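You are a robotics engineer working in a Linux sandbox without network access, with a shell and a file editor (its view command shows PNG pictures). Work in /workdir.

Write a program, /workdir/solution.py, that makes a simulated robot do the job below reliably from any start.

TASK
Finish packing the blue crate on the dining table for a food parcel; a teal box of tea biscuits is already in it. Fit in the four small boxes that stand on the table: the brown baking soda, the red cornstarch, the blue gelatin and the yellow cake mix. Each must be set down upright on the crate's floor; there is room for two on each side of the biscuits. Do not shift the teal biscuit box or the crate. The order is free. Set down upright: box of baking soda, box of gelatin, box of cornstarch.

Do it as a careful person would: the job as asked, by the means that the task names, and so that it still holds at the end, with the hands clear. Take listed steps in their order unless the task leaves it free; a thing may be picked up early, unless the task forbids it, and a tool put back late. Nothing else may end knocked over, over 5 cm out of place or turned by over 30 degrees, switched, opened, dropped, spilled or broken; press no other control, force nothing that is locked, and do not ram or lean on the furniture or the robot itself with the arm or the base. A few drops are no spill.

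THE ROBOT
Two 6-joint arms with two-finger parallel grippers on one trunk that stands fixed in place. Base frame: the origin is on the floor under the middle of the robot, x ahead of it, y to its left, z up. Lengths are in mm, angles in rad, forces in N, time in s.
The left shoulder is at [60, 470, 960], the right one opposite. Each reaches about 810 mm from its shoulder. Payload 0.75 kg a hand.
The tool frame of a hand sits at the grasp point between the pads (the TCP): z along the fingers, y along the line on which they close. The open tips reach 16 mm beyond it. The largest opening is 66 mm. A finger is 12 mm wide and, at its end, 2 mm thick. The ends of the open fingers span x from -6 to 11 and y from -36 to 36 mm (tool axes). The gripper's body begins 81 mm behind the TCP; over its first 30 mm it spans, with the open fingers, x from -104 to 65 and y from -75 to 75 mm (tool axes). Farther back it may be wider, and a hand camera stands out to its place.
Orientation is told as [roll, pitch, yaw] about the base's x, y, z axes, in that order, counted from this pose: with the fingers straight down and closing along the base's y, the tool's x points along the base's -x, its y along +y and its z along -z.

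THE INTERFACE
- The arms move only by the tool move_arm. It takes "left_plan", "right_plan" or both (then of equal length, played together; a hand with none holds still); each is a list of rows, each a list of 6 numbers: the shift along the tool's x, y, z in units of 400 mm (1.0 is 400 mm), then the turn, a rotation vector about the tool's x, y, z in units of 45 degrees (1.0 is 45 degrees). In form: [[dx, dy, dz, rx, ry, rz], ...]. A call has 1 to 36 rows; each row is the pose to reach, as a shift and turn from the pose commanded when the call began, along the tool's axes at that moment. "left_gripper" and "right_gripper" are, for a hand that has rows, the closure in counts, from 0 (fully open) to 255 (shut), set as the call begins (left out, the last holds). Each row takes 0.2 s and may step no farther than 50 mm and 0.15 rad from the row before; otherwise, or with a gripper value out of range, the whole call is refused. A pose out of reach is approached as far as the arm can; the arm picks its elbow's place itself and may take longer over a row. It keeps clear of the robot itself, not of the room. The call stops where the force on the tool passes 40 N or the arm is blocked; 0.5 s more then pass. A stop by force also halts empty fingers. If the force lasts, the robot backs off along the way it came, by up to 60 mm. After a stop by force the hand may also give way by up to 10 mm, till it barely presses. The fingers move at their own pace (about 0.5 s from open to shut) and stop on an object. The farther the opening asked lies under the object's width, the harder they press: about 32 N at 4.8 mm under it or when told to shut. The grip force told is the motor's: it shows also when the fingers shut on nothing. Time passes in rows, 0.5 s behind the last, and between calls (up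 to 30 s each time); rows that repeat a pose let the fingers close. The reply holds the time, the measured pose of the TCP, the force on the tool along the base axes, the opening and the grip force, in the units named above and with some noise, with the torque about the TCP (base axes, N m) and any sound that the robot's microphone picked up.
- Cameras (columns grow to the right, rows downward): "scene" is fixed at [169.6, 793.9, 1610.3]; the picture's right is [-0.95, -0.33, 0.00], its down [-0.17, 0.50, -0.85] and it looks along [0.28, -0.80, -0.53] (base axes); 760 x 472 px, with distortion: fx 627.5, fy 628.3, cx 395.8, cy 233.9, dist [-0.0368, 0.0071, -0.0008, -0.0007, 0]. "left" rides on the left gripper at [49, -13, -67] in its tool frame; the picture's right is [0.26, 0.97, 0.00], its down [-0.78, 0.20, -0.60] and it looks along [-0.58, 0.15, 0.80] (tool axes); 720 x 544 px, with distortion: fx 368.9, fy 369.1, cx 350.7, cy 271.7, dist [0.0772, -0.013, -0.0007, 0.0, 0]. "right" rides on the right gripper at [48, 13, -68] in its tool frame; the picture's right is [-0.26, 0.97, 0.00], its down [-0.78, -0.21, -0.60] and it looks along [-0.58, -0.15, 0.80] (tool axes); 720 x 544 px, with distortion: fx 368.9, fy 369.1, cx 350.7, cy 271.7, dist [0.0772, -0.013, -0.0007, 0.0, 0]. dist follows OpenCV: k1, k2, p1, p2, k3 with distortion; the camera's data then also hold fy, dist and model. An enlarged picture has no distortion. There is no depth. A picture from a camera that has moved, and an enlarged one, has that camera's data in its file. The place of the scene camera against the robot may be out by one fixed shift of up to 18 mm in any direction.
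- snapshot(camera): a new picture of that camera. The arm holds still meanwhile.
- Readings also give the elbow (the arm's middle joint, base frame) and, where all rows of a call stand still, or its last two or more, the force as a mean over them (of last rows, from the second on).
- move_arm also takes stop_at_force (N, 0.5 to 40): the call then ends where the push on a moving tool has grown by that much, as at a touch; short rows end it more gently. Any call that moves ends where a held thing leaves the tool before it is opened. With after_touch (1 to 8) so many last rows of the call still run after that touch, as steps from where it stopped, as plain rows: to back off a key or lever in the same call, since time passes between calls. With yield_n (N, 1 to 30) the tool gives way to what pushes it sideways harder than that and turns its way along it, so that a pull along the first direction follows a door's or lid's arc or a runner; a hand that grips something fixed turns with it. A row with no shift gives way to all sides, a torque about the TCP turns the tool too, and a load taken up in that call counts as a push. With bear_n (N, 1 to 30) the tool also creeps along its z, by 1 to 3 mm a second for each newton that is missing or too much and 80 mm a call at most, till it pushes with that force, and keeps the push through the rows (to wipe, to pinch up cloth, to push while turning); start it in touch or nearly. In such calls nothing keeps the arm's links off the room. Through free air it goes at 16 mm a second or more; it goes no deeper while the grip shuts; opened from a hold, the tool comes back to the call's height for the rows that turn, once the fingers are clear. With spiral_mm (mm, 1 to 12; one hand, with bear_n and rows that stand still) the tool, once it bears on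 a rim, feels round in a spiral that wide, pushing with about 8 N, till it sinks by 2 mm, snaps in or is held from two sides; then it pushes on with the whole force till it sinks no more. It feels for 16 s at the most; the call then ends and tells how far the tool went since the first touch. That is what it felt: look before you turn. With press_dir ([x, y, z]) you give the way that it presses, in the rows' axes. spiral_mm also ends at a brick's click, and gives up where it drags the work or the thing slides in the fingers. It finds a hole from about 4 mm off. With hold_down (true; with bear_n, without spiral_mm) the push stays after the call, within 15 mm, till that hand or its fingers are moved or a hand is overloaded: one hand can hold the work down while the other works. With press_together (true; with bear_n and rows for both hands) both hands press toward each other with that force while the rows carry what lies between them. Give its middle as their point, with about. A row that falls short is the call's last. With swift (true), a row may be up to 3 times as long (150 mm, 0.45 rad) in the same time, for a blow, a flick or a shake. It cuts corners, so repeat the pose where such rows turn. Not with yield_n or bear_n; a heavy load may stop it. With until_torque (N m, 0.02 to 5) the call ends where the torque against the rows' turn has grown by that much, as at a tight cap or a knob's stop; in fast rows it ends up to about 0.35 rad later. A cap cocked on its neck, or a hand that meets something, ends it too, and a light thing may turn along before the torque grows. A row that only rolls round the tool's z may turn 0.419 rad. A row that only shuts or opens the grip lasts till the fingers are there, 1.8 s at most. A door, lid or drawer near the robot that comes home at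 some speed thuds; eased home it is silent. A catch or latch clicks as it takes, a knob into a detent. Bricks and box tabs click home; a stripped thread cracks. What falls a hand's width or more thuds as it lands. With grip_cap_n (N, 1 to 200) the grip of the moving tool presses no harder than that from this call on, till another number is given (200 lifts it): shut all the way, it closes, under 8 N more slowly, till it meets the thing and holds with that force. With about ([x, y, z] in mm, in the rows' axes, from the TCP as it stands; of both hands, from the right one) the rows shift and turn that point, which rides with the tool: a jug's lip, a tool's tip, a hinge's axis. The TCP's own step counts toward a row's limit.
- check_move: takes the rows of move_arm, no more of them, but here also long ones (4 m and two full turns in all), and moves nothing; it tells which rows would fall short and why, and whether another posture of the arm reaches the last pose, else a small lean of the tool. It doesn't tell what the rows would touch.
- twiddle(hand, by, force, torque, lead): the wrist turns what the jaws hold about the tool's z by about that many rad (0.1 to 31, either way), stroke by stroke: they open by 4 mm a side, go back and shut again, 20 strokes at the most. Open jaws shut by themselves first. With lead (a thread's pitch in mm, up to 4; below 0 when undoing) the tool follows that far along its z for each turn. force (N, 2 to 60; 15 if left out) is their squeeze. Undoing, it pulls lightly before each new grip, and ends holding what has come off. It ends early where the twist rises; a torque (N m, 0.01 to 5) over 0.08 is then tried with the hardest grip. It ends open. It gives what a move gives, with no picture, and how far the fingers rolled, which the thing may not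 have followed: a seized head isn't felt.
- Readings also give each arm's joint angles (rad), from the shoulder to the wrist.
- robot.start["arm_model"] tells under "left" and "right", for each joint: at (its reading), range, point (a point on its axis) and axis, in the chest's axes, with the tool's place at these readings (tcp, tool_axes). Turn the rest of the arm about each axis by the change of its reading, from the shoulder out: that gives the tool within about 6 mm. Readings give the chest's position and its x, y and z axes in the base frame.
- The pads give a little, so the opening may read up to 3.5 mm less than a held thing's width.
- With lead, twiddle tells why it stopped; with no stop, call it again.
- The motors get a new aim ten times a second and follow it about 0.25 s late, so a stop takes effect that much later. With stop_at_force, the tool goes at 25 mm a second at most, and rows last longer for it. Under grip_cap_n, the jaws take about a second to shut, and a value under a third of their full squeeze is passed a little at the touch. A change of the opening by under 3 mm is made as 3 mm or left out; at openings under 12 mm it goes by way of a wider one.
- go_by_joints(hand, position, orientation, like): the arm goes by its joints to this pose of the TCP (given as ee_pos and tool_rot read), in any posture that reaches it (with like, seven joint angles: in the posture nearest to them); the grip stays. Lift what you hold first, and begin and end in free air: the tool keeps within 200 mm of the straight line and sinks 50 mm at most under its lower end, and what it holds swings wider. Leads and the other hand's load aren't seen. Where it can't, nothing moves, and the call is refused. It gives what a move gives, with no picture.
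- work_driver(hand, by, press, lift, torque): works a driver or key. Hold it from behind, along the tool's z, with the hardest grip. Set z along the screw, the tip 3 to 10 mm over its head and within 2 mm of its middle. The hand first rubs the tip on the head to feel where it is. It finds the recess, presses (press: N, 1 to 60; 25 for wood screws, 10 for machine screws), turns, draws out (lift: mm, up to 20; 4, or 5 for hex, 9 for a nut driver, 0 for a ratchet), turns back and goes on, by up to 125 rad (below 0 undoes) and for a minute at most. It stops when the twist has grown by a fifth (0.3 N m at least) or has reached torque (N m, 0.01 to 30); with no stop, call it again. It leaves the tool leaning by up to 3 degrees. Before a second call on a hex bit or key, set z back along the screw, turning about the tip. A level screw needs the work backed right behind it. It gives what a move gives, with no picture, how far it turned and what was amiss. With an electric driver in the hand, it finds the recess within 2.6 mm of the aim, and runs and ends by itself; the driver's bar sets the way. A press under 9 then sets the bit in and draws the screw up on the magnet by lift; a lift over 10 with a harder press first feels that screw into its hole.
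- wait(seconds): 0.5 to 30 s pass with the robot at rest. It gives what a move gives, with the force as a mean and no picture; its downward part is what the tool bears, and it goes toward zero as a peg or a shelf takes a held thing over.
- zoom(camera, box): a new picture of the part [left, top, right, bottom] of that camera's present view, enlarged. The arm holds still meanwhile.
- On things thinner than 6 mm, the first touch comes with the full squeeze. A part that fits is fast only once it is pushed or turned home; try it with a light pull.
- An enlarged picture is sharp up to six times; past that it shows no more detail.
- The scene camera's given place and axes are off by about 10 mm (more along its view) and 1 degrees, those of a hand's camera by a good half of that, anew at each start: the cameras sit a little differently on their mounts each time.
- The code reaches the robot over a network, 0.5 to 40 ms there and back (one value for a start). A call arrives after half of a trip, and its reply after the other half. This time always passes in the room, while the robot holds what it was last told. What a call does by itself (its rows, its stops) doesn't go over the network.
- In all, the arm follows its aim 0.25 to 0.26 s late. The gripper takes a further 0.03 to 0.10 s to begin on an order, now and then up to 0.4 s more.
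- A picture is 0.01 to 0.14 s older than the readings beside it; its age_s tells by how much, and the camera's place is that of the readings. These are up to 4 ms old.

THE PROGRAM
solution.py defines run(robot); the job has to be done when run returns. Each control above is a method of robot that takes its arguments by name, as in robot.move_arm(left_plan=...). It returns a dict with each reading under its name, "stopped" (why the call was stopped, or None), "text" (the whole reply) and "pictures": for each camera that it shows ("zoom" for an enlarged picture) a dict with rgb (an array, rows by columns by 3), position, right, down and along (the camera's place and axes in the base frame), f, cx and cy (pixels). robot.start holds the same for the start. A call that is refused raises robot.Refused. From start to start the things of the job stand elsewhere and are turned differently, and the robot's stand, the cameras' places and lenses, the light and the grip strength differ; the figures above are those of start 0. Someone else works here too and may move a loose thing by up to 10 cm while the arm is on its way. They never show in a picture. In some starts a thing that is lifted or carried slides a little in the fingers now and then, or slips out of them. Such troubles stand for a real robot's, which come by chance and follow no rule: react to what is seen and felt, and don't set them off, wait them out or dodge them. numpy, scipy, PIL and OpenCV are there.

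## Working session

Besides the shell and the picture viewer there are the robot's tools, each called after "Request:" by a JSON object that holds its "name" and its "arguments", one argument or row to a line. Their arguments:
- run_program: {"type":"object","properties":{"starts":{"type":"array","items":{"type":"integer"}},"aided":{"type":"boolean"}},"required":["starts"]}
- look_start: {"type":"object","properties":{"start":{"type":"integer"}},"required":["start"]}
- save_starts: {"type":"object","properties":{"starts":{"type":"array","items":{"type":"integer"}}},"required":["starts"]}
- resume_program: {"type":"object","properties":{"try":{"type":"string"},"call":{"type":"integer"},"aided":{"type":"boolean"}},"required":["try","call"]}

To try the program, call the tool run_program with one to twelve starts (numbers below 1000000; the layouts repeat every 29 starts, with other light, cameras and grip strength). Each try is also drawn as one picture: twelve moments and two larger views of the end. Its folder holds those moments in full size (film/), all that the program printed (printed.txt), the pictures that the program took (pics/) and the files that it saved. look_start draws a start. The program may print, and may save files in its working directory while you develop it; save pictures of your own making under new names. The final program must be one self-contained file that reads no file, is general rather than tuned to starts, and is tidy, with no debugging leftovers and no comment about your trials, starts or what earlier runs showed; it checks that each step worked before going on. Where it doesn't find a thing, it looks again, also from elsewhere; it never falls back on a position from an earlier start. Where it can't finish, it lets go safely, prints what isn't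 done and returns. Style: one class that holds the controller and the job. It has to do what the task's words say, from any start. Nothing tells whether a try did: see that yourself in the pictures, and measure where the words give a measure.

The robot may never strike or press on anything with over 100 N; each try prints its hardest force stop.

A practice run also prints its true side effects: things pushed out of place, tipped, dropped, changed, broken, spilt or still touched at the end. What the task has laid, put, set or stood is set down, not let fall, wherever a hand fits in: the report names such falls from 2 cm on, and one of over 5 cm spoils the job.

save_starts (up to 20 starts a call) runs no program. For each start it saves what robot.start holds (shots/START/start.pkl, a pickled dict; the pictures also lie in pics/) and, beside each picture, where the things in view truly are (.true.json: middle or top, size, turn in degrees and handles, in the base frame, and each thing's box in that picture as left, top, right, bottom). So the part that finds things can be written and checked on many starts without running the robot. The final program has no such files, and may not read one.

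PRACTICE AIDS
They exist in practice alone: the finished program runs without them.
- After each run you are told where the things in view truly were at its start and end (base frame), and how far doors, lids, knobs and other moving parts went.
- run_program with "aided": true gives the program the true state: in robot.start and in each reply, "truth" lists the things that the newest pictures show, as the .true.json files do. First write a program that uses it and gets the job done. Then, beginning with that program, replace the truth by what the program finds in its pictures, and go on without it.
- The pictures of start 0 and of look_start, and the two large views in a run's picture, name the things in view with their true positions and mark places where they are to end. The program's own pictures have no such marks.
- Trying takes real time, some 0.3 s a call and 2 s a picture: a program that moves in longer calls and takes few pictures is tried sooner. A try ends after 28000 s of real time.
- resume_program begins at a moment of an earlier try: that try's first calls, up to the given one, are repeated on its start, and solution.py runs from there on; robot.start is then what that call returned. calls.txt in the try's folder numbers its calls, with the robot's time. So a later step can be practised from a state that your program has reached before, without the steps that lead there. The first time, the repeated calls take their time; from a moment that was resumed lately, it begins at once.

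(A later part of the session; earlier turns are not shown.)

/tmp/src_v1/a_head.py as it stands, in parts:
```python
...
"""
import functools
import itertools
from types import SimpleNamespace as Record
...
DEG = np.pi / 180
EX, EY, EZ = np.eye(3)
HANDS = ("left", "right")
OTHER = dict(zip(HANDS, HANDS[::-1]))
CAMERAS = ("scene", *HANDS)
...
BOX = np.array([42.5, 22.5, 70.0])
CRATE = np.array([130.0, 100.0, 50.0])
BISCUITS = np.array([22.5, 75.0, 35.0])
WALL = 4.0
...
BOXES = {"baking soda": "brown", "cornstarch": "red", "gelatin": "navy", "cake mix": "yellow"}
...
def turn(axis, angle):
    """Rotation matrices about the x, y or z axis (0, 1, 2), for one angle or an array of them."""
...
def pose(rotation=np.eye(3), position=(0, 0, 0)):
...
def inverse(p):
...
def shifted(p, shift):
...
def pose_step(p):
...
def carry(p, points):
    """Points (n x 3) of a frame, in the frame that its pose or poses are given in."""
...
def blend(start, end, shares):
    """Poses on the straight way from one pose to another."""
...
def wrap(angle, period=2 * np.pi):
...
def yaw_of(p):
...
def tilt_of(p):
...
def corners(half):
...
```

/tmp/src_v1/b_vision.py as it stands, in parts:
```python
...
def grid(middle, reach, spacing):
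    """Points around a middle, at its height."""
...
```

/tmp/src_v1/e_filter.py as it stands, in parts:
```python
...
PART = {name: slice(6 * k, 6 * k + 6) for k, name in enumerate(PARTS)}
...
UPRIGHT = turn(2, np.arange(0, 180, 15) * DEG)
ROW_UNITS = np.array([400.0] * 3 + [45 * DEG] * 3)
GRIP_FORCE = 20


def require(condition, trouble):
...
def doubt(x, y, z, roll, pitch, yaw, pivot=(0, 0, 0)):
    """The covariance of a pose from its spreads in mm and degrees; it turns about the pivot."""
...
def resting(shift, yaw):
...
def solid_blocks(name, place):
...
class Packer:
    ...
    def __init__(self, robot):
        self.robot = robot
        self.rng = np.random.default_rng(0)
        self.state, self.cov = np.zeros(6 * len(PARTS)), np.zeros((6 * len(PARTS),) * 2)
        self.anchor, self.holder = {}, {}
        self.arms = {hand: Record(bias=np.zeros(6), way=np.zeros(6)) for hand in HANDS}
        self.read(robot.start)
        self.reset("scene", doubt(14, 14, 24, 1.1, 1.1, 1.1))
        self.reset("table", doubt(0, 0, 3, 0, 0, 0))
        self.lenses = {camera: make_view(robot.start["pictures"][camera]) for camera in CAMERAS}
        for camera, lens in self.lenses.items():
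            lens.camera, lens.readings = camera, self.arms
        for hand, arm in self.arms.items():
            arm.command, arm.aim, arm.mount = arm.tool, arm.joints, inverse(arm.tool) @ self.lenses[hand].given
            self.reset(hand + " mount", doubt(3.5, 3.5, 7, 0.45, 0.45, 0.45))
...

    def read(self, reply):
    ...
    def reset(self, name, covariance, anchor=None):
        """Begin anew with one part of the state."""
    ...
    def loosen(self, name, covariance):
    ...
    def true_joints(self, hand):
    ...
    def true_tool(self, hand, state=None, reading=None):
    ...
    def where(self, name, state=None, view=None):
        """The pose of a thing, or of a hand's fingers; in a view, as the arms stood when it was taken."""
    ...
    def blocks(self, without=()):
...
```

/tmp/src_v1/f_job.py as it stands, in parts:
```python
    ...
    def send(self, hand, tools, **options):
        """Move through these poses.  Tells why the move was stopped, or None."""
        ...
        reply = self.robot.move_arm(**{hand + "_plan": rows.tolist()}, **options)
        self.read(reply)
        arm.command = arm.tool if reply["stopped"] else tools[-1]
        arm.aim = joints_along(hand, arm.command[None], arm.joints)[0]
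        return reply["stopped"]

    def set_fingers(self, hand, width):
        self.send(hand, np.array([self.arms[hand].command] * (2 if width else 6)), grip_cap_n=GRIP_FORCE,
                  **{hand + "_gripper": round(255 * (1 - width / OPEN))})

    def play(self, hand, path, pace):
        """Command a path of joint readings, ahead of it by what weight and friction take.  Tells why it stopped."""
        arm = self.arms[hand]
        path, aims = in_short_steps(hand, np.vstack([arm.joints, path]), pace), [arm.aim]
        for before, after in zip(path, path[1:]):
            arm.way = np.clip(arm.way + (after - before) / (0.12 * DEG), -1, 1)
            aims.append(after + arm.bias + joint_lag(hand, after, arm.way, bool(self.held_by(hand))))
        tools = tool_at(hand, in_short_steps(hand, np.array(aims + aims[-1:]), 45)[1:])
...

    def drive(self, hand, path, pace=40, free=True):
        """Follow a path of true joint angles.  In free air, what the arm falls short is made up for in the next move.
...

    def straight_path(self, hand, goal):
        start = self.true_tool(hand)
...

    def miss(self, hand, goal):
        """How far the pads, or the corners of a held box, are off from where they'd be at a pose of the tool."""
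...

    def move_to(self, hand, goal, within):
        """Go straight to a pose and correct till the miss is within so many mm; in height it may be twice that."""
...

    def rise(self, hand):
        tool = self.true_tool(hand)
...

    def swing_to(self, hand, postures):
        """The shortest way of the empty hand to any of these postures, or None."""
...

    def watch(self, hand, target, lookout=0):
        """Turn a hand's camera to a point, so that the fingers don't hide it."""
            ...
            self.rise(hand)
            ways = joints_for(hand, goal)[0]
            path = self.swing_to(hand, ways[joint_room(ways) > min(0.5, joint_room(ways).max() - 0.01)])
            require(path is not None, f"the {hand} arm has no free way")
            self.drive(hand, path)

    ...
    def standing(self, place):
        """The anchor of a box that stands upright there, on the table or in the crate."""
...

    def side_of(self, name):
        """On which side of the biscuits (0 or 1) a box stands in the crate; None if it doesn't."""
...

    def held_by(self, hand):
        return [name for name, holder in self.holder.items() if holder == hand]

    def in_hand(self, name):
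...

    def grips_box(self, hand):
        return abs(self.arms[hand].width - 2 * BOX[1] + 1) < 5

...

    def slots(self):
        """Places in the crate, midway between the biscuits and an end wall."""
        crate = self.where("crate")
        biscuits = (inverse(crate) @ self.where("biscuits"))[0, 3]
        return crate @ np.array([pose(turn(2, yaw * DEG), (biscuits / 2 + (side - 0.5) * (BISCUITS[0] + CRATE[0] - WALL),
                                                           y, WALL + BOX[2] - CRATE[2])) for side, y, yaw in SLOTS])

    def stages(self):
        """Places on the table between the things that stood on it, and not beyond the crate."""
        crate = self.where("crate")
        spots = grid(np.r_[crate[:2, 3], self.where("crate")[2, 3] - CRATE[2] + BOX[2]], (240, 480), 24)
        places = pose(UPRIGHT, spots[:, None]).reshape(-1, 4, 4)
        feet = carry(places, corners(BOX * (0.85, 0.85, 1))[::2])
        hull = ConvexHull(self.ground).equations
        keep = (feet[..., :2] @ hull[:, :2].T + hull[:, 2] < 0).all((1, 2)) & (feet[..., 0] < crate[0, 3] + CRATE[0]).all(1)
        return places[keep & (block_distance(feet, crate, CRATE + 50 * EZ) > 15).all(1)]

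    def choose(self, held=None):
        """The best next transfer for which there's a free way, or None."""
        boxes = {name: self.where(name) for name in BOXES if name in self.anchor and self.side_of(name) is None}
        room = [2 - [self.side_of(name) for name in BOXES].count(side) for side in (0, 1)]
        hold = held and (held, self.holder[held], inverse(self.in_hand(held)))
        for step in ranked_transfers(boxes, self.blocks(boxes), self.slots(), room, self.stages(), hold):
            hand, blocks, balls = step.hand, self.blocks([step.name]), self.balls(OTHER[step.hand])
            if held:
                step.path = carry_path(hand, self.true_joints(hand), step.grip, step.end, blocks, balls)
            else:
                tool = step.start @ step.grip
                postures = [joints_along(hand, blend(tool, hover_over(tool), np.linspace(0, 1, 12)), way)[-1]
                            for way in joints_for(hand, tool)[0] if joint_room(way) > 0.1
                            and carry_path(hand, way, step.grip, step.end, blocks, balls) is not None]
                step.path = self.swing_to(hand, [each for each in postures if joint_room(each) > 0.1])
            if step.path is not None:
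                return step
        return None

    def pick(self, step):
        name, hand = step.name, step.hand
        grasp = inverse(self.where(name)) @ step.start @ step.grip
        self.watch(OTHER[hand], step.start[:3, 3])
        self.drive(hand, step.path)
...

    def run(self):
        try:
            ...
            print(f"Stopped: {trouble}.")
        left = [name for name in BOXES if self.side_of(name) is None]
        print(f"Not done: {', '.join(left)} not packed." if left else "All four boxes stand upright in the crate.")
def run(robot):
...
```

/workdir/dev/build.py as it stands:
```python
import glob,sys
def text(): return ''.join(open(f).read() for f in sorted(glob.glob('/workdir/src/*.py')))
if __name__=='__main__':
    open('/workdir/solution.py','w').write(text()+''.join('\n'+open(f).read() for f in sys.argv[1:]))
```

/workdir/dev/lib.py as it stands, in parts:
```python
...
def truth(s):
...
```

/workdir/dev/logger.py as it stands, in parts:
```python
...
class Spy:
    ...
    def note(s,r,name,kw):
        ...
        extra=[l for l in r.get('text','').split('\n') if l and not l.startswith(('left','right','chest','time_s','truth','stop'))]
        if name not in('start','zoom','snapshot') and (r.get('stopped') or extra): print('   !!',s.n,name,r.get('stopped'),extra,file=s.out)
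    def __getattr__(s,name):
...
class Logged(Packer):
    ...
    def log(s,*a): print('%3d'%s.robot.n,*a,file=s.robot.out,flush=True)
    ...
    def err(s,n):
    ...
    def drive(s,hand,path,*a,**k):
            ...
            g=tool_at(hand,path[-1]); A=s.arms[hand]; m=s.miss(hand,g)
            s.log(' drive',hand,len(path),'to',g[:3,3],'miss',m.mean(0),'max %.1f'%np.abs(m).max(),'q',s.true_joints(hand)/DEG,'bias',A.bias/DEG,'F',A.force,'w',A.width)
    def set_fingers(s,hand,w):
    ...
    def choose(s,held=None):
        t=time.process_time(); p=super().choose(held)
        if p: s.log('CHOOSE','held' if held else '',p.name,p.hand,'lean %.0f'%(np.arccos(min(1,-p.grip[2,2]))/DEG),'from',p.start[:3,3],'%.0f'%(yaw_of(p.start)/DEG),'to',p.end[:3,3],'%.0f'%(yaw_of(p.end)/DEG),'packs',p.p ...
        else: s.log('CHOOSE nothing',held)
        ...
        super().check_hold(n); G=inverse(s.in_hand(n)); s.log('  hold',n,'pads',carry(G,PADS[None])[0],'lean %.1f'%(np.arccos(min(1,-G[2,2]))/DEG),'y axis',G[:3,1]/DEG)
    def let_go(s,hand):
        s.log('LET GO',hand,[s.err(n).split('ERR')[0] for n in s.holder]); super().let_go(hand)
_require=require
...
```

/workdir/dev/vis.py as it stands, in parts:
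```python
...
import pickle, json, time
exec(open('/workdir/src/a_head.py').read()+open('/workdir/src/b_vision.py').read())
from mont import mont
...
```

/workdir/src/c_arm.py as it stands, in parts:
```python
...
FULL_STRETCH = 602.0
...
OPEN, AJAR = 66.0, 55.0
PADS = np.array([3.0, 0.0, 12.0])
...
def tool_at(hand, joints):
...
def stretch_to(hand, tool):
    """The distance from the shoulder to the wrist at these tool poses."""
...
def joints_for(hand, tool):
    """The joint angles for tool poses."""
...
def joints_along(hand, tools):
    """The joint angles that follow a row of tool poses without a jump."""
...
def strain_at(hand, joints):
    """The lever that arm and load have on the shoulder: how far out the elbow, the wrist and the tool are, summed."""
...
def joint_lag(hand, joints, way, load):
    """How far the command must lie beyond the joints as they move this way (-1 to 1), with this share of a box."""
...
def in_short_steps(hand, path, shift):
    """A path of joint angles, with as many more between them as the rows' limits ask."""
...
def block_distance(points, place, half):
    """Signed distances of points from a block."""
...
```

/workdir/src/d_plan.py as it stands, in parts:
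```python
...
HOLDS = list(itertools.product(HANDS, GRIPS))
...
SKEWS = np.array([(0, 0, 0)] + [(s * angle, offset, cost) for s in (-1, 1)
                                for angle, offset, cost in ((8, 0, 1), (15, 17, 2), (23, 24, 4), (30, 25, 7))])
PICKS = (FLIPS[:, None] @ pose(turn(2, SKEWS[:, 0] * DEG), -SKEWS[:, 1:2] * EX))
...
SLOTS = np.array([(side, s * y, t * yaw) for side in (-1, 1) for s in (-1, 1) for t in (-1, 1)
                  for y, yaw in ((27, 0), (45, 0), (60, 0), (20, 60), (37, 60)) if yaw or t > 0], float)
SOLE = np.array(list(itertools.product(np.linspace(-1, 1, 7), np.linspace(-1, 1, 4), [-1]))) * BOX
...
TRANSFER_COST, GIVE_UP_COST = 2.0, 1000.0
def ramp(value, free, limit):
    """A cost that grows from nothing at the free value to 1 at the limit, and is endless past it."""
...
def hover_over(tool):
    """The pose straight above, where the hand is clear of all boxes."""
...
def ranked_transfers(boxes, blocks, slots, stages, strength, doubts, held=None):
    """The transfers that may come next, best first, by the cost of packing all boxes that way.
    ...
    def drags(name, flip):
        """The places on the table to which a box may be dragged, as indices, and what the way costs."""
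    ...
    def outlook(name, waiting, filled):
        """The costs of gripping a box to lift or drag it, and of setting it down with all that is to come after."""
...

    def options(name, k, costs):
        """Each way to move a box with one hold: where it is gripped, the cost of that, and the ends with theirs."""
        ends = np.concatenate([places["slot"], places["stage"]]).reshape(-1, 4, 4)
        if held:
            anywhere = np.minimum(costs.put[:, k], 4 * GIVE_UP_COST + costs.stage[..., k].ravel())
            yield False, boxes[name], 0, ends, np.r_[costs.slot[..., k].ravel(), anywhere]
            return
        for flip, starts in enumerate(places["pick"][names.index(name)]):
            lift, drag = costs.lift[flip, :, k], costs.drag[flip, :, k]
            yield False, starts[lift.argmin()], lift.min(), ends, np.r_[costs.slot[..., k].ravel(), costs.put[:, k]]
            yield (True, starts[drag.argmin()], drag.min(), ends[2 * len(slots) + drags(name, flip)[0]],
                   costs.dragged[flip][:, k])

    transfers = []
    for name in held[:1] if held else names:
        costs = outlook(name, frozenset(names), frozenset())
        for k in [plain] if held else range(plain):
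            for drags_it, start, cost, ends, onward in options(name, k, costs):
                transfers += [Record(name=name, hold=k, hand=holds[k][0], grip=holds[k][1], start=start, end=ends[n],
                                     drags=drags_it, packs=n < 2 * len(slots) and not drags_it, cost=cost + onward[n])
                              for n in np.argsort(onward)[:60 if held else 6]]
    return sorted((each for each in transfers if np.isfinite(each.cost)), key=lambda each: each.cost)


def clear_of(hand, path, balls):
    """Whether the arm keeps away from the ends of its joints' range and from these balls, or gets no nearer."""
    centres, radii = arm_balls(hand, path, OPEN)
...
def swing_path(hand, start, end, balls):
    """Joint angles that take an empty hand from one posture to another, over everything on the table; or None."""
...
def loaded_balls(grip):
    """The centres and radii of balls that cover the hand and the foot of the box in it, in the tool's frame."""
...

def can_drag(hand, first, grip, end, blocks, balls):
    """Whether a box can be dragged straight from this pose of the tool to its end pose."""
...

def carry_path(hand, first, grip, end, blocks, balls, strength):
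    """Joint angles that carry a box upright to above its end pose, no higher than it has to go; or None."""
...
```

```bash
cd /workdir && python - <<'E'
p='src/d_plan.py'; s=open(p).read()
a=s.index('    def options(name, k, costs):'); b=s.index('def clear_of')
s=s[:a]+'''    def options(name, k, costs):
        """The ways to move a box with one hold: dragged or not, flip and skew, their cost, the ends and theirs."""
        ends = np.concatenate([places["slot"], places["stage"]]).reshape(-1, 4, 4)
        if held:
            anywhere = np.minimum(costs.put[:, k], 4 * GIVE_UP_COST + costs.stage[..., k].ravel())
            yield False, 0, 0, 0.0, ends, np.r_[costs.slot[..., k].ravel(), anywhere]
            return
        for flip in (0, 1):
            lift, drag = costs.lift[flip, :, k], costs.drag[flip, :, k]
            yield False, flip, lift.argmin(), lift.min(), ends, np.r_[costs.slot[..., k].ravel(), costs.put[:, k]]
            near = ends[2 * len(slots) + drags(name, flip)[0]]
            yield True, flip, drag.argmin(), drag.min(), near, costs.dragged[flip][:, k]

    transfers = []
    for name in held[:1] if held else names:
        costs = outlook(name, frozenset(names), frozenset())
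        for k, (hand, grip) in enumerate(holds[plain:] if held else holds, plain if held else 0):
            for dragged, flip, skew, cost, ends, onward in options(name, k, costs):
                transfers += [Record(name=name, hold=k, hand=hand, grasp=PICKS[flip, skew] @ grip, drags=dragged,
                                     grip=shifted(grip, -SKEWS[skew, 1] * EX), end=ends[n], cost=cost + onward[n],
                                     packs=n < 2 * len(slots) and not dragged)
                              for n in np.argsort(onward)[:60 if held else 6]]
    return sorted((each for each in transfers if np.isfinite(each.cost)), key=lambda each: each.cost)


'''+s[b:]
open(p,'w').write(s)

p='src/e_filter.py'; s=open(p).read()
s=s.replace("GRIP_FORCE = 20\n","GRIP_FORCE = 12\n")
s=s.replace('''        self.anchor, self.holder = {}, {}
''','''        self.anchor, self.holder, self.ground = {}, {}, np.zeros((0, 2))
        self.strength, self.doubts = 1495, {name: np.zeros(len(HOLDS)) for name in BOXES}
''')
s=s.replace("arm.command, arm.aim, arm.mount = arm.tool, arm.joints, inverse(arm.tool) @ self.lenses[hand].given","arm.command, arm.mount = arm.tool, inverse(arm.tool) @ self.lenses[hand].given")
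open(p,'w').write(s)

p='src/a_head.py'; s=open(p).read()
s=s.replace("import functools\n","import contextlib\nimport functools\n")
open(p,'w').write(s)

p='src/f_job.py'; s=open(p).read()
def swap(a,b,new):
    global s
    i=s.index(a); j=s.index(b,i); s=s[:i]+new+s[j:]
swap('        self.read(reply)\n','    def play','''        self.read(reply)
        arm.command, short = tools[-1], "out of reach" in reply["text"]
        for each in self.arms.values() if reply["stopped"] else [arm] * short:
            each.command = each.tool
        return reply["stopped"] or short and "stopped at the end of its reach"

    def set_fingers(self, hand, width):
        self.send(hand, np.array([self.arms[hand].command] * (2 if width else 9)), grip_cap_n=GRIP_FORCE,
                  **{hand + "_gripper": round(255 * (1 - width / OPEN))})

''')
s=s.replace("path, aims = in_short_steps(hand, np.vstack([arm.joints, path]), pace), [arm.aim]","path, aims = in_short_steps(hand, np.vstack([arm.joints, path]), pace), [joints_for(hand, arm.command)]")
s=s.replace("joint_lag(hand, after, arm.way, bool(self.held_by(hand)))","joint_lag(hand, after, arm.way, len(self.held_by(hand)))")
swap('    def straight_path','    def miss','''    def straight_path(self, hand, goal, raised=0):
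        start = self.true_tool(hand)
        count = int(np.linalg.norm(pose_step(inverse(start) @ goal) * (1, 1, 1, 150, 150, 150)) / 9) + 1
        return joints_along(hand, shifted(blend(start, goal, np.arange(1, count + 1) / count), raised * EZ))

''')
swap('    def move_to','    def rise','''    def move_to(self, hand, goal, within, leeway=0):
        """Go straight to a pose and correct till the miss is within so many mm; in height it may be twice that.

        Under too much strain the goal sinks, by the leeway at most, so that the shoulder needn't rise.
        """
        goals = shifted(goal, -np.arange(leeway + 1)[:, None] * EZ)
        for _ in range(5):
            joints = self.true_joints(hand)
            if strain_at(hand, joints) > self.strength:
                goal = goals[min((joints_for(hand, goals)[:, 1] < joints[1]).sum(), leeway)]
            if np.linalg.norm(self.miss(hand, goal) * (1, 1, 0.5), axis=-1).max() < within:
                return
            self.drive(hand, self.straight_path(hand, goal), 12)
        require(np.abs(self.miss(hand, goal) * (1, 1, 0.7)).max() < within + 4, f"the {hand} hand doesn't get there")

''')
swap('    def swing_to','    def watch','')
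swap('            ways = joints_for(hand, goal)[0]','            require(path is not None','''            path = swing_path(hand, self.true_joints(hand), joints_for(hand, goal), self.balls(OTHER[hand]))
''')
swap('    def slots(self)','    def run(self)','''    def slots(self):
        """Places in the crate, midway between the biscuits and an end wall."""
        crate = self.where("crate")
        biscuits = (inverse(crate) @ self.where("biscuits"))[0, 3]
        side, along, yaw = SLOTS.T
        across = (biscuits + side * (BISCUITS[0] + CRATE[0] - WALL)) / 2
        return crate @ pose(turn(2, yaw * DEG), np.c_[across, along, np.full(len(SLOTS), WALL + BOX[2] - CRATE[2])])

    def stages(self):
        """Places on the table beside the crate, between the things that stood there; those at its front cost more."""
        crate = self.where("crate")
        places = pose(UPRIGHT, grid(crate[:3, 3] + (BOX[2] - CRATE[2]) * EZ, (144, 432), 24)[:, None]).reshape(-1, 4, 4)
        feet, hull = carry(places, corners(BOX * (0.85, 0.85, 1))[::2]), ConvexHull(self.ground).equations
        ahead = feet[..., 0] - crate[0, 3]
        keep = (feet[..., :2] @ hull[:, :2].T + hull[:, 2] < 0).all((1, 2)) & (ahead < CRATE[0]).all(1)
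        keep &= (block_distance(feet, crate, CRATE + 50 * EZ) > 15).all(1)
        return Record(places=places[keep], costs=ramp(-ahead[keep].min(1), CRATE[0] - 25, CRATE[0] + 12))

    def unpacked(self):
        return {name: self.where(name) for name in BOXES if name in self.anchor and not self.packed(name)}

    def choose(self, held=None):
        """The best next transfer for which there's a free way, or None.  Its path leads to the box, or on with it."""
        boxes, hold = self.unpacked(), held and (held, self.holder[held], inverse(self.in_hand(held)))
        for step in ranked_transfers(boxes, self.blocks(boxes), self.slots(), self.stages(), self.strength,
                                     self.doubts, hold):
            hand, balls = step.hand, self.balls(OTHER[step.hand])
            tool = self.true_tool(hand) if held else boxes[step.name] @ step.grasp
            move = (hand, tool, step.grip, step.end, self.blocks([step.name]), balls)
            step.path = drag_path(*move) if step.drags else carry_path(*move, self.strength)
            if step.path is not None and not held:
                rise = joints_along(hand, blend(tool, hover_over(tool), np.linspace(0, 1, 12)))
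                step.path = swing_path(hand, self.true_joints(hand), rise[-1], balls)
            if step.path is not None:
                return step
        return None

    def pick(self, step):
        """Come down over the box, looking on the way, and shut the fingers on it."""
        name, hand = step.name, step.hand
        self.watch(OTHER[hand], self.where(name)[:3, 3])
        self.drive(hand, step.path)
        for heights, cameras in (((None, 45, 0), CAMERAS), ((0,), HANDS)):
            self.confirm([name], self.look_at([name], 150, cameras))
            require(name in self.anchor, f"the {name} isn't where it was")
            tool = self.where(name) @ step.grasp
            for height in heights:
                self.move_to(hand, hover_over(tool) if height is None else shifted(tool, height * EZ),
                             {None: 6, 45: 1.5, 0: 2.5}[height])
        self.set_fingers(hand, 0)
        require(self.grips_box(hand, 14 if step.drags else 5), f"the fingers didn't shut on the {name}")
        offset = (step.grip @ inverse(self.true_tool(hand)) @ self.where(name))[:3, 3] * (1, 0, 1)
        self.holder[name] = hand
        self.reset(name, doubt(2, 0.8, 2, 1, 2, 1), inverse(step.grip) @ pose(position=offset))
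        self.loosen(hand + " joints", np.eye(6) * (0.15 * DEG) ** 2)

    def drag(self, step):
        """Slide the held box over the table.  Each time the arm is stopped, it leaves more weight to the table."""
        for raised in (3, -2, -7):
            with contextlib.suppress(RuntimeError):
                path = self.straight_path(step.hand, step.end @ inverse(self.in_hand(step.name)), raised)
                return self.drive(step.hand, path, 7, free=False)
            require(self.grips_box(step.hand, 14), f"the {step.name} slipped out of the fingers")
        raise RuntimeError(f"the {step.name} can't be dragged")

    def lift(self, hand):
        """Lift the held box off the table.  If the shoulder can't, less is asked of it from now on."""
        strain = strain_at(hand, self.true_joints(hand))
        try:
            self.move_to(hand, shifted(self.true_tool(hand), 25 * EZ), 5)
        except RuntimeError:
            if self.grips_box(hand) and strain > self.strength - 100:
                self.strength = min(self.strength, strain - 25)
            raise

    def lower(self, step):
        """Carry the held box to just above its place, looking on the way."""
        name, hand = step.name, step.hand
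        end = inverse(self.where("crate")) @ step.end
        self.watch(OTHER[hand], step.end[:3, 3])
        self.drive(hand, step.path, 18)
        for heights in ((108, 70, 14), (10,)) if step.packs else ((14,),):
            self.check_hold(name)
            slide = np.abs(carry(step.grip @ self.in_hand(name), corners(BOX)) - corners(BOX)).max()
            require(slide < 9, f"the {name} slid in the fingers")
            goal = self.where("crate") @ end @ inverse(self.in_hand(name))
            above = self.where(name)[2, 3] - step.end[2, 3]
            if above > heights[0] + 25:
                self.move_to(hand, shifted(goal, above * EZ), 4, 20)
            for height in heights:
                self.move_to(hand, shifted(goal, height * EZ), 2.5 if step.packs else 5, min(height - 2, 12))

    def deliver(self, name):
        """Bring the held box to its place in the crate or on the table, in a new way after each setback."""
        hand = self.holder[name]
        self.lift(hand)
        self.check_hold(name)
        require(carry(inverse(self.in_hand(name)), PADS[None])[0, 2] < BOX[2] - 14, f"the {name} is held too high")
        for _ in range(5):
            step = self.choose(name)
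            require(step, f"there's no way on for the {name}")
            try:
                return self.lower(step)
            except RuntimeError as trouble:
                self.take_note(trouble)
            self.check_hold(name)
        raise RuntimeError(f"the {name} doesn't get to its place")

    def set_down(self, name):
        """Lower the held box till it stands: by the estimate, or because the hand no longer follows."""
        hand = self.holder[name]
        goal = self.true_tool(hand)
        while self.grips_box(hand, 14) and self.true_tool(hand)[2, 3] < goal[2, 3] + 18:
            place = self.where(name)
            floor = self.standing(place)[2, 3] - BOX[2] + self.state[PART["table"]][2]
            height = carry(place, SOLE)[:, 2].min() - floor
            if height < 1.5:
                break
            goal = shifted(goal, -min(height + 3, 14) * EZ)
            with contextlib.suppress(RuntimeError):
                self.drive(hand, self.straight_path(hand, goal), 5, free=False)

    def let_go(self, hand):
        """Set down what the hand holds, open it and take it up."""
        for name in self.held_by(hand):
            self.set_down(name)
            place = self.where(name)
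            del self.holder[name], self.anchor[name]
            if self.grips_box(hand, 14):
                self.reset(name, resting(3, 3), self.standing(place))
        self.loosen(hand + " joints", np.eye(6) * (0.15 * DEG) ** 2)
        if self.arms[hand].width < OPEN - 3:
            self.set_fingers(hand, AJAR if self.arms[hand].width < AJAR - 6 else OPEN)
        self.rise(hand)
        self.set_fingers(hand, OPEN)

    def take_note(self, trouble):
        """Tell of a setback.  What the arms have learnt of their lag may be spoilt by it."""
        print(f"Setback: {trouble}.")
        for arm in self.arms.values():
            arm.bias = np.zeros(6)

    def pack(self):
        self.survey()
        moved = []
        for _ in range(30):
            if moved or set(BOXES) - set(self.anchor):
                self.review(moved)
            self.ground = np.vstack([self.ground, *(carry(at, corners(half))[:, :2] for at, half in self.blocks())])
            step = self.unpacked() and self.choose()
            if not step:
                break
            try:
                self.pick(step)
                self.drag(step) if step.drags else self.deliver(step.name)
            except RuntimeError as trouble:
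                self.take_note(trouble)
                self.doubts[step.name][step.hold] += 0.7
            self.let_go(step.hand)
            moved = [step.name]

''')
swap('    def side_of','    def held_by','''    def packed(self, name):
        """Whether a box stands upright on the crate's floor."""
        if name not in self.anchor or name in self.holder or tilt_of(self.where(name)) > 5 * DEG:
            return False
        sole = carry(inverse(self.where("crate")) @ self.where(name), SOLE)
        return (np.abs(sole[:, :2]) < CRATE[:2]).all() and np.abs(sole[:, 2] + CRATE[2] - WALL).max() < 6

''')
s=s.replace('''    def grips_box(self, hand):
        return abs(self.arms[hand].width - 2 * BOX[1] + 1) < 5''','''    def grips_box(self, hand, slack=5):
        return -6 < self.arms[hand].width - 2 * BOX[1] < slack''')
s=s.replace("left = [name for name in BOXES if self.side_of(name) is None]","left = [name for name in BOXES if not self.packed(name)]")
open(p,'w').write(s)

p='src/d_plan.py'; s=open(p).read()
swap('def can_drag','def carry_path','''def drag_path(hand, first, grip, end, blocks, balls):
    """Joint angles that drag a box straight from this pose of the tool to its end pose; or None."""
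    tools, (points, radii) = blend(first, end @ grip, np.linspace(0, 1, 13)), loaded_balls(grip)
    gaps = np.min([(block_distance(carry(tools, points), *block) - radii).min(-1) for block in blocks], 0)
    path = joints_along(hand, tools)
    free = gaps.min() > min(14, gaps[0] - 1) and stretch_to(hand, tools).max() < FULL_STRETCH
    return path if free and clear_of(hand, path, balls) else None


''')
open(p,'w').write(s)
E
cat > dev/t_plan.py <<'E'
from lib import *
class Fake(Packer):
    def send(self,hand,tools,**o):
        arm=self.arms[hand]; self.rows=getattr(self,'rows',0)+len(tools)
        d=pose_step(inverse(np.concatenate([arm.command[None],tools[:-1]]))@tools)
        assert np.linalg.norm(d[:,:3],axis=1).max()<50 and np.linalg.norm(d[:,3:],axis=1).max()<.15
        arm.command=tools[-1]; aim=joints_for(hand,tools)
        self.q5=min(self.q5,aim[:,4].min())
        arm.joints=aim[-1]-joint_lag(hand,aim[-1],arm.way,len(self.held_by(hand))); arm.tool=tool_at(hand,arm.joints)
        if hand+'_gripper' in o: arm.width=max(44,66*(1-o[hand+'_gripper']/255))
    def survey(self):
        for n,P in self.th.items(): self.reset(n,resting(1,1),P)
        self.review([])
    def review(self,n):
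        for h in HANDS: self.watch(h,self.where('crate')[:3,3])
    def look_at(self,*a): return []
    def confirm(self,*a): pass
    def check_hold(self,*a): pass
    def take_note(self,t): self.trace.append('!!'+str(t))
    def choose(self,held=None):
        t=time.process_time(); s=super().choose(held); self.slow=max(self.slow,time.process_time()-t)
        if s and not self.trace: self.trace.append('cost %.1f'%s.cost)
        if s and (held or s.drags):
            T=self.true_tool(s.hand) if held else self.where(s.name)@s.grasp; E=s.end@s.grip; c=self.where('crate')
            k=0 if held else wrap(np.arctan2(-s.grasp[0,1],s.grasp[1,1]),np.pi)/DEG
            self.trace.append('%s %s%.0f%s>%s(%.0f,%.0f,%.0f) %.0f/%.0f %.0f/%.0f'%(s.name[:2],s.hand[0].upper(),np.arccos(min(1,-s.grip[2,2]))/DEG,'sk%.0f'%k if abs(k)>1 else '','IN' if s.packs else 'drag' if s.drags else 'tab',*(s.end-c)[:2,3],yaw_of(s.end)/DEG,stretch_to(s.hand,T),stretch_to(s.hand,E),*[strain_at(s.hand,joints_for(s.hand,x))/10 for x in (T,E)]))
        return s
def shake(th,rng):
    n=rng.choice(list(BOXES))
    for _ in range(200):
        a,r=rng.uniform(0,7),rng.uniform(40,100); P=shifted(th[n],r*np.array([np.cos(a),np.sin(a),0]))
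        bl=[b for m in th if m!=n for b in solid_blocks(m,th[m])]; pts=carry(P,SOLE+30*EZ)
        if min(block_distance(pts,*b).min() for b in bl)>15 and block_distance(pts,th['crate'],CRATE).min()>0 and pts[:,0].min()>th['crate'][0,3]-165: th[n]=P; return '%s@(%.0f,%.0f,%.0f)'%(n[:2],*P[:2,3],yaw_of(P)/DEG)
if __name__=='__main__':
  for s in (range(int(sys.argv[1]),int(sys.argv[3]) if len(sys.argv)>3 else 29,int(sys.argv[2])) if ',' not in sys.argv[1] else eval(sys.argv[1])):
    d=pickle.load(open(f'../shots/{s%29}/start.pkl','rb')); t0=time.time()
    p=Fake(Record(start=d,Refused=KeyError)); p.th=truth(s); p.trace=[]; p.q5=9; p.slow=0
    note=shake(p.th,np.random.default_rng(s)) if s>=29 else ''
    try: p.pack()
    except RuntimeError as e: p.trace.append('STOP %s'%e)
    print(s,note,'FAIL' if p.unpacked() else '','%.0f/%.0fs q5 %.0f'%(p.slow,time.time()-t0,p.q5/DEG),' | '.join(p.trace),flush=True)
E
cd dev; (timeout 550 python t_plan.py 0 2 > /tmp/p0.txt 2>&1 & timeout 550 python t_plan.py 1 2 > /tmp/p1.txt 2>&1; wait); cat /tmp/p0.txt /tmp/p1.txt | sort -n | cut -c1-420
```

```text
0   1/5s q5 19 cost 20.9 | ba R72>drag(72,-216,45) 572/451 156/129 | ba R72>IN(74,37,60) 450/547 128/154 | ca L64>tab(-72,168,30) 471/572 128/146 | ca R64>IN(74,-60,0) 528/510 148/143 | ge L72>IN(-74,60,0) 524/566 146/153 | co R15>IN(-74,-37,60) 410/521 95/129
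1   2/9s q5 22 cost 16.0 | ca L30>tab(-96,192,30) 474/552 117/137 | co R72>IN(74,37,60) 415/547 106/154 | ca R72>IN(74,-60,0) 525/501 148/142 | ba R30>IN(-74,-45,0) 511/481 131/123 | ge L45>IN(-74,37,-60) 480/553 127/150
2   2/5s q5 22 cost 10.7 | ca R64>IN(74,45,0) 562/476 147/132 | co R0>IN(-74,-45,0) 329/460 64/106 | ba R30>IN(74,-37,60) 409/492 93/126 | ge L45>IN(-74,37,-60) 478/534 128/145
3   2/4s q5 10 cost 11.9 | ca L55>IN(-74,-37,-60) 514/554 135/154 | co R55>IN(74,45,0) 434/559 103/151 | ge L64>IN(-74,60,0) 535/550 142/147 | ba R45>IN(74,-37,60) 381/517 102/139
4   2/5s q5 17 cost 10.5 | ba R72>IN(74,-45,0) 497/547 143/151 | ge L55>IN(74,37,-60) 545/541 141/149 | co R30>IN(-74,-45,0) 350/524 83/133 | ca L30>IN(-74,37,-60) 461/495 113/128
5   1/4s q5 13 cost 13.6 | co R0>IN(-74,-45,0) 443/499 99/117 | ba R45>IN(74,45,0) 419/542 111/145 | ca L45>IN(-74,37,-60) 429/561 110/153 | ge L64>tab(-72,216,-120) 533/548 146/139 | ge R45>IN(74,-37,60) 528/499 142/133
6   2/4s q5 28 cost 11.5 | ca R55>IN(74,45,0) 550/523 143/142 | co R0>IN(-74,-45,0) 461/499 104/117 | ba R30>IN(74,-37,60) 462/537 117/138 | ge L45>IN(-74,37,-60) 547/561 146/153
7   1/5s q5 13 cost 22.6 | ba R72sk-15>drag(48,-168,90) 584/522 151/132 | ba R45>IN(74,45,0) 524/542 129/145 | co R0>IN(-74,-60,0) 427/491 94/115 | ca L30>tab(-72,192,-105) 442/544 112/137 | ca R45>IN(74,-37,60) 522/499 140/133 | ge L55>IN(-74,20,-60) 547/549 148/153
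8   2/6s q5 14 cost 11.9 | ba R64>IN(74,45,0) 468/546 122/150 | co R45>IN(74,-37,60) 368/517 85/139 | ca L55>IN(-74,-37,-60) 440/554 113/154 | ge L64>IN(-74,60,0) 497/550 137/147
9   2/8s q5 25 cost 13.6 | ca L30>tab(-72,192,-105) 424/544 107/137 | ca R45>IN(74,45,0) 522/542 140/145 | ba R30>IN(74,-37,60) 540/537 139/138 | co R0>IN(-74,-45,0) 403/499 87/117 | ge L45>IN(-74,37,-60) 553/561 147/153
10   1/3s q5 15 cost 14.9 | co R64>IN(74,-60,0) 322/542 94/150 | ba R30>IN(-74,-45,0) 538/516 138/132 | ca L64>IN(-74,37,-60) 364/475 106/136 | ge L72>IN(74,37,-60) 525/583 147/164
11   1/3s q5 20 cost 21.8 | co R64>IN(74,-45,0) 322/552 94/152 | ba R72>IN(-74,-60,0) 519/436 148/123 | ca L45>IN(-74,37,-60) 501/518 123/141 | ge L72sk15>drag(24,192,-75) 580/502 154/138 | ge L72>IN(74,37,-60) 510/583 139/164
12   1/4s q5 14 cost 11.8 | ca L55>IN(-74,-37,-60) 416/554 111/154 | co R55>IN(74,45,0) 392/559 95/151 | ba R45>IN(74,-37,60) 508/517 137/139 | ge L64>IN(-74,60,0) 497/550 137/147
13   1/4s q5 9 cost 17.9 | ca L72>IN(74,-37,-60) 449/570 117/160 | ge L45sk15>drag(72,192,-15) 571/474 151/130 | ge L64>IN(74,60,0) 448/542 128/150 | co R55>IN(-74,37,60) 387/545 104/152 | ba R64>IN(-74,-60,0) 386/527 111/142
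14   1/4s q5 14 cost 22.4 | co R55>IN(74,-60,0) 336/525 95/144 | ba R72>IN(74,27,0) 464/559 134/155 | ca L64>tab(-72,168,-120) 530/593 137/149 | ca R55>IN(-74,-37,60) 535/406 148/114 | ge L72>IN(-74,60,0) 524/566 146/153
15   2/4s q5 12 cost 12.4 | ba R45>IN(74,-45,0) 529/516 143/138 | co R15>IN(-74,-45,0) 406/486 94/118 | ca L45>IN(-74,37,-60) 463/521 118/142 | ge L64>IN(74,37,-60) 497/582 137/163
16   1/4s q5 19 cost 11.5 | ca R64>IN(74,45,0) 538/509 146/141 | ba R30>IN(74,-37,60) 462/537 117/138 | co R0>IN(-74,-45,0) 426/499 94/117 | ge L45>IN(-74,37,-60) 490/561 132/153
17   1/3s q5 17 cost 12.8 | ba R45>IN(74,45,0) 510/542 137/145 | co R30>IN(74,-37,60) 338/537 82/138 | ca L45>IN(-74,37,-60) 426/561 111/153 | ge R64>IN(-74,-60,0) 549/332 147/96
18   2/7s q5 13 cost 28.0 | co R64>IN(74,37,60) 377/556 103/155 | ca L64>tab(-72,168,30) 432/572 119/146 | ca R64>IN(74,-60,0) 528/510 148/143 | ba R72sk-30>drag(72,-216,60) 584/481 156/132 | ba R45>IN(-74,-45,0) 525/445 136/118 | ge L45>IN(-74,37,-60) 460/553 121/150
19   1/3s q5 15 cost 18.0 | ca L72>IN(74,-37,-60) 496/570 128/160 | ge L55sk-15>drag(72,168,0) 568/477 151/133 | ge L64>IN(74,60,0) 476/542 134/150 | co R55>IN(-74,37,60) 403/545 111/152 | ba R64>IN(-74,-60,0) 502/527 140/142
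20   1/7s q5 20 cost 14.0 | ca L45>tab(-24,168,0) 516/545 136/143 | ca R64>IN(74,45,0) 552/509 148/141 | ba R30>IN(74,-37,60) 462/537 117/138 | co R0>IN(-74,-45,0) 400/499 86/117 | ge L45>IN(-74,37,-60) 478/561 128/153
21   1/4s q5 14 cost 11.8 | co R55>IN(74,37,60) 303/527 84/145 | ba R64>IN(74,-60,0) 397/472 114/133 | ge L55>IN(-74,-37,-60) 503/554 130/154 | ca L64>IN(-74,60,0) 411/550 113/147
22   2/6s q5 22 cost 10.0 | ba R45>IN(74,45,0) 538/507 134/135 | co R0>IN(-74,-45,0) 342/460 68/106 | ca R30>IN(74,-37,60) 526/492 135/126 | ge L45>IN(-74,37,-60) 533/534 140/145
23   1/4s q5 12 cost 14.9 | co R72>IN(74,37,60) 473/570 122/160 | ba R64>IN(74,-60,0) 449/542 128/150 | ca L55>IN(-74,-37,-60) 329/545 93/152 | ge L64>IN(-74,60,0) 546/527 149/142
24   3/7s q5 13 cost 13.6 | ba R45>IN(74,45,0) 475/542 122/145 | co R0>IN(-74,-45,0) 408/499 89/117 | ca L45>IN(-74,37,-60) 389/561 102/153 | ge L64>tab(-72,216,-120) 533/548 146/139 | ge R45>IN(74,-37,60) 528/499 142/133
25   3/16s q5 20 cost 22.9 | ca L30>tab(-96,192,30) 479/552 118/137 | ba R72sk-23>drag(72,-336,60) 571/506 149/134 | ba R72>IN(74,37,60) 511/547 136/154 | ca R72>IN(74,-60,0) 525/501 148/142 | co R15>IN(-74,-45,0) 423/523 94/129 | ge L45>IN(-74,37,-60) 505/553 136/150
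26   2/5s q5 10 cost 10.6 | ba R55>IN(74,-45,0) 546/530 141/144 | co R15>IN(-74,-45,0) 435/521 102/128 | ca L30>IN(-74,37,-60) 458/531 113/138 | ge L64>IN(74,37,-60) 463/552 129/155
27   2/10s q5 28 cost 21.1 | ca L30>tab(-96,192,30) 453/552 110/137 | ba R72sk-15>drag(72,-240,60) 577/487 150/133 | ba R72>IN(74,37,60) 494/547 134/154 | ca R72>IN(74,-60,0) 525/501 148/142 | co R15>IN(-74,-45,0) 458/523 109/129 | ge L45>IN(-74,37,-60) 539/553 134/150
28   2/6s q5 18 cost 14.9 | co R0>IN(-74,-45,0) 429/499 95/117 | ba R30>IN(74,-37,60) 414/537 104/138 | ge R55sk-15>drag(-72,192,90) 550/514 152/139 | ge R55>IN(74,60,0) 526/533 141/145 | ca L45>IN(-74,37,-60) 434/561 110/153
```

```bash
cd /workdir && sed -i 's/for y, yaw in ((27, 0), (45, 0), (60, 0), (20, 60), (37, 60))/for y, yaw in ((28, 0), (50, 0), (60, 0), (20, 60), (37, 60))/' src/d_plan.py && python - <<'E'
p='dev/logger.py'; s=open(p).read()
s=s.replace("""'from',p.start[:3,3],'%.0f'%(yaw_of(p.start)/DEG),'to',p.end[:3,3],'%.0f'%(yaw_of(p.end)/DEG),'packs',p.packs,""","""'from',s.where(p.name)[:3,3],'%.0f'%(yaw_of(s.where(p.name))/DEG),'to',p.end[:3,3],'%.0f'%(yaw_of(p.end)/DEG),'PACKS' if p.packs else 'DRAGS skew %.0f'%(wrap(np.arctan2(-p.grasp[0,1],p.grasp[1,1]),np.pi)/DEG) if p.drags else 'TABLE',""")
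s=s.replace("""'F',A.force,'w',A.width)""","""'F',A.force,'w',A.width,'S %.0f'%strain_at(hand,s.true_joints(hand)))""")
s=s.replace("""        if name not in('start','zoom','snapshot') and (r.get('stopped') or extra): print('   !!',s.n,name,r.get('stopped'),extra,file=s.out)""","""        extra+=[l for l in r.get('text','').split('\\n') if 'out of reach' in l]
        if name not in('start','zoom','snapshot') and (r.get('stopped') or extra): print('   !!',s.n,name,(r.get('stopped') or '')[:75],extra,file=s.out)""")
s=s.replace("""    def let_go(s,hand):
        s.log('LET GO',hand,[s.err(n).split('ERR')[0] for n in s.holder]); super().let_go(hand)""","""    def set_down(s,n):
        super().set_down(n); s.robot.snapshot(camera='scene') if s.robot.truth else 0; s.log('LET GO',n,s.err(n),'TRUE',*[s.robot.truth.get(n,{}).get(k) for k in ('centre','yaw','tilt')])
    def take_note(s,t):
        s.log('SETBACK',t); super().take_note(t)""")
open(p,'w').write(s)
E
python dev/build.py dev/logger.py; cd dev; (timeout 3000 python t_plan.py 29 1 203 > /tmp/shake.txt 2>&1 &)
```

```text
(no output)
```

Request:
{"name": "run_program", "arguments": {
  "starts": [0,10,11,18,13,25],
  "aided": true
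}}

```text
start 0: the program ran to its end; ended at 384 s after 243 calls; force stops 0; side effects: none; picture: runs/011_start0/film.png
truly, at the start (base frame, mm): box of baking soda middle [757.0, -353.0, 825.0], turned -129.0 degrees; recycling crate middle [580.0, -100.0, 805.0], turned 0.0 degrees; box of gelatin middle [650.0, 120.0, 825.0], turned 0.0 degrees; box of cornstarch middle [447.0, -270.0, 825.0], turned -174.0 degrees; box of cake mix middle [493.0, 76.0, 825.0], turned -87.0 degrees; box of tea biscuits middle [580.0, -100.0, 794.0], turned 90.0 degrees
truly, at the end (base frame, mm): box of baking soda middle [655.0, -61.0, 829.0], turned -121.0 degrees; recycling crate middle [580.0, -100.0, 805.0], turned 0.0 degrees; box of gelatin middle [505.0, -62.0, 829.0], turned -60.0 degrees; box of cornstarch middle [507.0, -152.0, 829.0], turned 180.0 degrees; box of cake mix middle [652.0, -159.0, 829.0], turned 0.0 degrees
truly, parts that move: near table leaf slides from 0 (shut) to 300 (open) mm: 0 at the start, 0 to 0 on the way, 0 at the end; far table leaf slides from 0 (shut) to 300 (open) mm: 0 at the start, 0 to 0 on the way, 0 at the end
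All four boxes stand upright in the crate.

start 10: the program ran to its end; ended at 304 s after 197 calls; force stops 0; side effects: none; picture: runs/011_start10/film.png
truly, at the start (base frame, mm): box of baking soda middle [650.0, -270.0, 825.0], turned 0.0 degrees; recycling crate middle [580.0, -50.0, 805.0], turned 0.0 degrees; box of gelatin middle [686.0, 168.0, 825.0], turned -53.0 degrees; box of cornstarch middle [500.0, -270.0, 825.0], turned 0.0 degrees; box of cake mix middle [561.0, 262.0, 825.0], turned 143.0 degrees
truly, at the end (base frame, mm): box of baking soda middle [504.0, -98.0, 829.0], turned 0.0 degrees; recycling crate middle [580.0, -50.0, 805.0], turned 0.0 degrees; box of gelatin middle [655.0, -13.0, 829.0], turned -59.0 degrees; box of cornstarch middle [654.0, -109.0, 829.0], turned 0.0 degrees; box of cake mix middle [509.0, -14.0, 829.0], turned 120.0 degrees
truly, parts that move: near table leaf slides from 0 (shut) to 300 (open) mm: 0 at the start, 0 to 0 on the way, 0 at the end; far table leaf slides from 0 (shut) to 300 (open) mm: 0 at the start, 0 to 0 on the way, 0 at the end
All four boxes stand upright in the crate.

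start 11: the program ran to its end; ended at 332 s after 209 calls; force stops 0; side effects: none; picture: runs/011_start11/film.png
truly, at the start (base frame, mm): box of baking soda middle [719.0, -209.0, 825.0], turned 178.0 degrees; recycling crate middle [580.0, -50.0, 805.0], turned 0.0 degrees; box of gelatin middle [637.0, 113.0, 825.0], turned -100.0 degrees; box of cornstarch middle [500.0, -270.0, 825.0], turned 0.0 degrees; box of cake mix middle [517.0, 246.0, 825.0], turned 50.0 degrees; box of tea biscuits middle [580.0, -50.0, 794.0], turned 90.0 degrees
truly, at the end (base frame, mm): box of baking soda middle [507.0, -109.0, 829.0], turned 180.0 degrees; recycling crate middle [580.0, -50.0, 805.0], turned 0.0 degrees; box of gelatin middle [651.0, -14.0, 829.0], turned -60.0 degrees; box of cornstarch middle [655.0, -100.0, 829.0], turned 0.0 degrees; box of cake mix middle [504.0, -16.0, 829.0], turned -60.0 degrees
truly, parts that move: near table leaf slides from 0 (shut) to 300 (open) mm: 0 at the start, 0 to 0 on the way, 0 at the end; far table leaf slides from 0 (shut) to 300 (open) mm: 0 at the start, 0 to 0 on the way, 0 at the end
All four boxes stand upright in the crate.

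start 18: the program ran to its end; ended at 178 s after 102 calls; force stops 0; side effects: none; picture: runs/011_start18/film.png
truly, at the start (base frame, mm): box of baking soda middle [732.0, -309.0, 825.0], turned -87.0 degrees; recycling crate middle [580.0, -100.0, 805.0], turned 0.0 degrees; box of gelatin middle [589.0, 252.0, 825.0], turned -171.0 degrees; box of cornstarch middle [543.0, -421.0, 825.0], turned 141.0 degrees; box of cake mix middle [500.0, 120.0, 825.0], turned 0.0 degrees; box of tea biscuits middle [580.0, -100.0, 794.0], turned 90.0 degrees
truly, at the end (base frame, mm): box of baking soda middle [732.0, -309.0, 825.0], turned -87.0 degrees; recycling crate middle [580.0, -100.0, 805.0], turned 0.0 degrees; box of gelatin middle [505.0, -65.0, 829.0], turned 120.0 degrees; box of cornstarch middle [655.0, -139.0, 829.0], turned -121.0 degrees; box of cake mix middle [500.0, 120.0, 825.0], turned 0.0 degrees
truly, parts that move: near table leaf slides from 0 (shut) to 300 (open) mm: 0 at the start, 0 to 0 on the way, 0 at the end; far table leaf slides from 0 (shut) to 300 (open) mm: 0 at the start, 0 to 0 on the way, 0 at the end
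Not done: baking soda, cake mix not packed.

start 13: the program ran to its end; ended at 324 s after 202 calls; force stops 0; side effects: none; picture: runs/011_start13/film.png
truly, at the start (base frame, mm): box of baking soda middle [586.0, -280.0, 825.0], turned 1.0 degrees; recycling crate middle [580.0, 50.0, 805.0], turned 0.0 degrees; box of gelatin middle [693.0, 226.0, 825.0], turned -77.0 degrees; box of cornstarch middle [436.0, -148.0, 825.0], turned 82.0 degrees; box of cake mix middle [497.0, 232.0, 825.0], turned 87.0 degrees; box of tea biscuits middle [580.0, 50.0, 794.0], turned 90.0 degrees
truly, at the end (base frame, mm): box of baking soda middle [505.0, -8.0, 829.0], turned 0.0 degrees; recycling crate middle [580.0, 50.0, 805.0], turned 0.0 degrees; box of gelatin middle [653.0, 108.0, 829.0], turned -1.0 degrees; box of cornstarch middle [508.0, 88.0, 829.0], turned 60.0 degrees; box of cake mix middle [652.0, 16.0, 829.0], turned 120.0 degrees
truly, parts that move: far table leaf slides from 0 (shut) to 300 (open) mm: 0 at the start, 0 to 0 on the way, 0 at the end; near table leaf slides from 0 (shut) to 300 (open) mm: 0 at the start, 0 to 0 on the way, 0 at the end
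All four boxes stand upright in the crate.

start 25: the program ran to its end; ended at 448 s after 288 calls; force stops 27, the hardest at 40 N; side effects: box was dropped, not set down; picture: runs/011_start25/film.png
truly, at the start (base frame, mm): box of baking soda middle [697.0, -451.0, 825.0], turned -95.0 degrees; recycling crate middle [580.0, -100.0, 805.0], turned 0.0 degrees; box of gelatin middle [658.0, 244.0, 825.0], turned 174.0 degrees; box of cornstarch middle [457.0, -410.0, 825.0], turned 102.0 degrees; box of cake mix middle [458.0, 122.0, 825.0], turned 91.0 degrees; box of tea biscuits middle [580.0, -100.0, 794.0], turned 90.0 degrees
truly, at the end (base frame, mm): box of baking soda middle [652.0, -61.0, 829.0], turned -120.0 degrees; recycling crate middle [580.0, -99.0, 805.0], turned 0.0 degrees; box of gelatin middle [516.0, -54.0, 829.0], turned 120.0 degrees; box of cornstarch middle [506.0, -149.0, 829.0], turned -180.0 degrees; box of cake mix middle [651.0, -157.0, 829.0], turned -180.0 degrees
truly, parts that move: near table leaf slides from 0 (shut) to 300 (open) mm: 0 at the start, 0 to 0 on the way, 0 at the end; far table leaf slides from 0 (shut) to 300 (open) mm: 0 at the start, 0 to 0 on the way, 0 at the end
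Setback: the left arm was stopped in row 5 (left hand): the force on the tool passed its limit at 40 N (the readings are from after the stop); the commanded pose is now the measured one.
Setback: the left arm was stopped in row 4 (left hand): the force on the tool passed its limit at 40 N (the readings are from after the stop); the commanded pose is now the measured one.
Setback: the left arm was stopped in row 16 (left hand): the force on the tool passed its limit at 40 N (the readings are from after the stop); the commanded pose is now the measured one.
Setback: the left arm was stopped in row 6 (left hand): the force on the tool passed its limit at 40 N (the readings are from after the stop); the commanded pose is now the measured one.
Setback: the left arm was stopped in row 14 (left hand): the force on the tool passed its limit at 40 N (the readings are from after the stop); the commanded pose is now the measured one.
Setback: the gelatin doesn't get to its place.
All four boxes stand upright in the crate.
```

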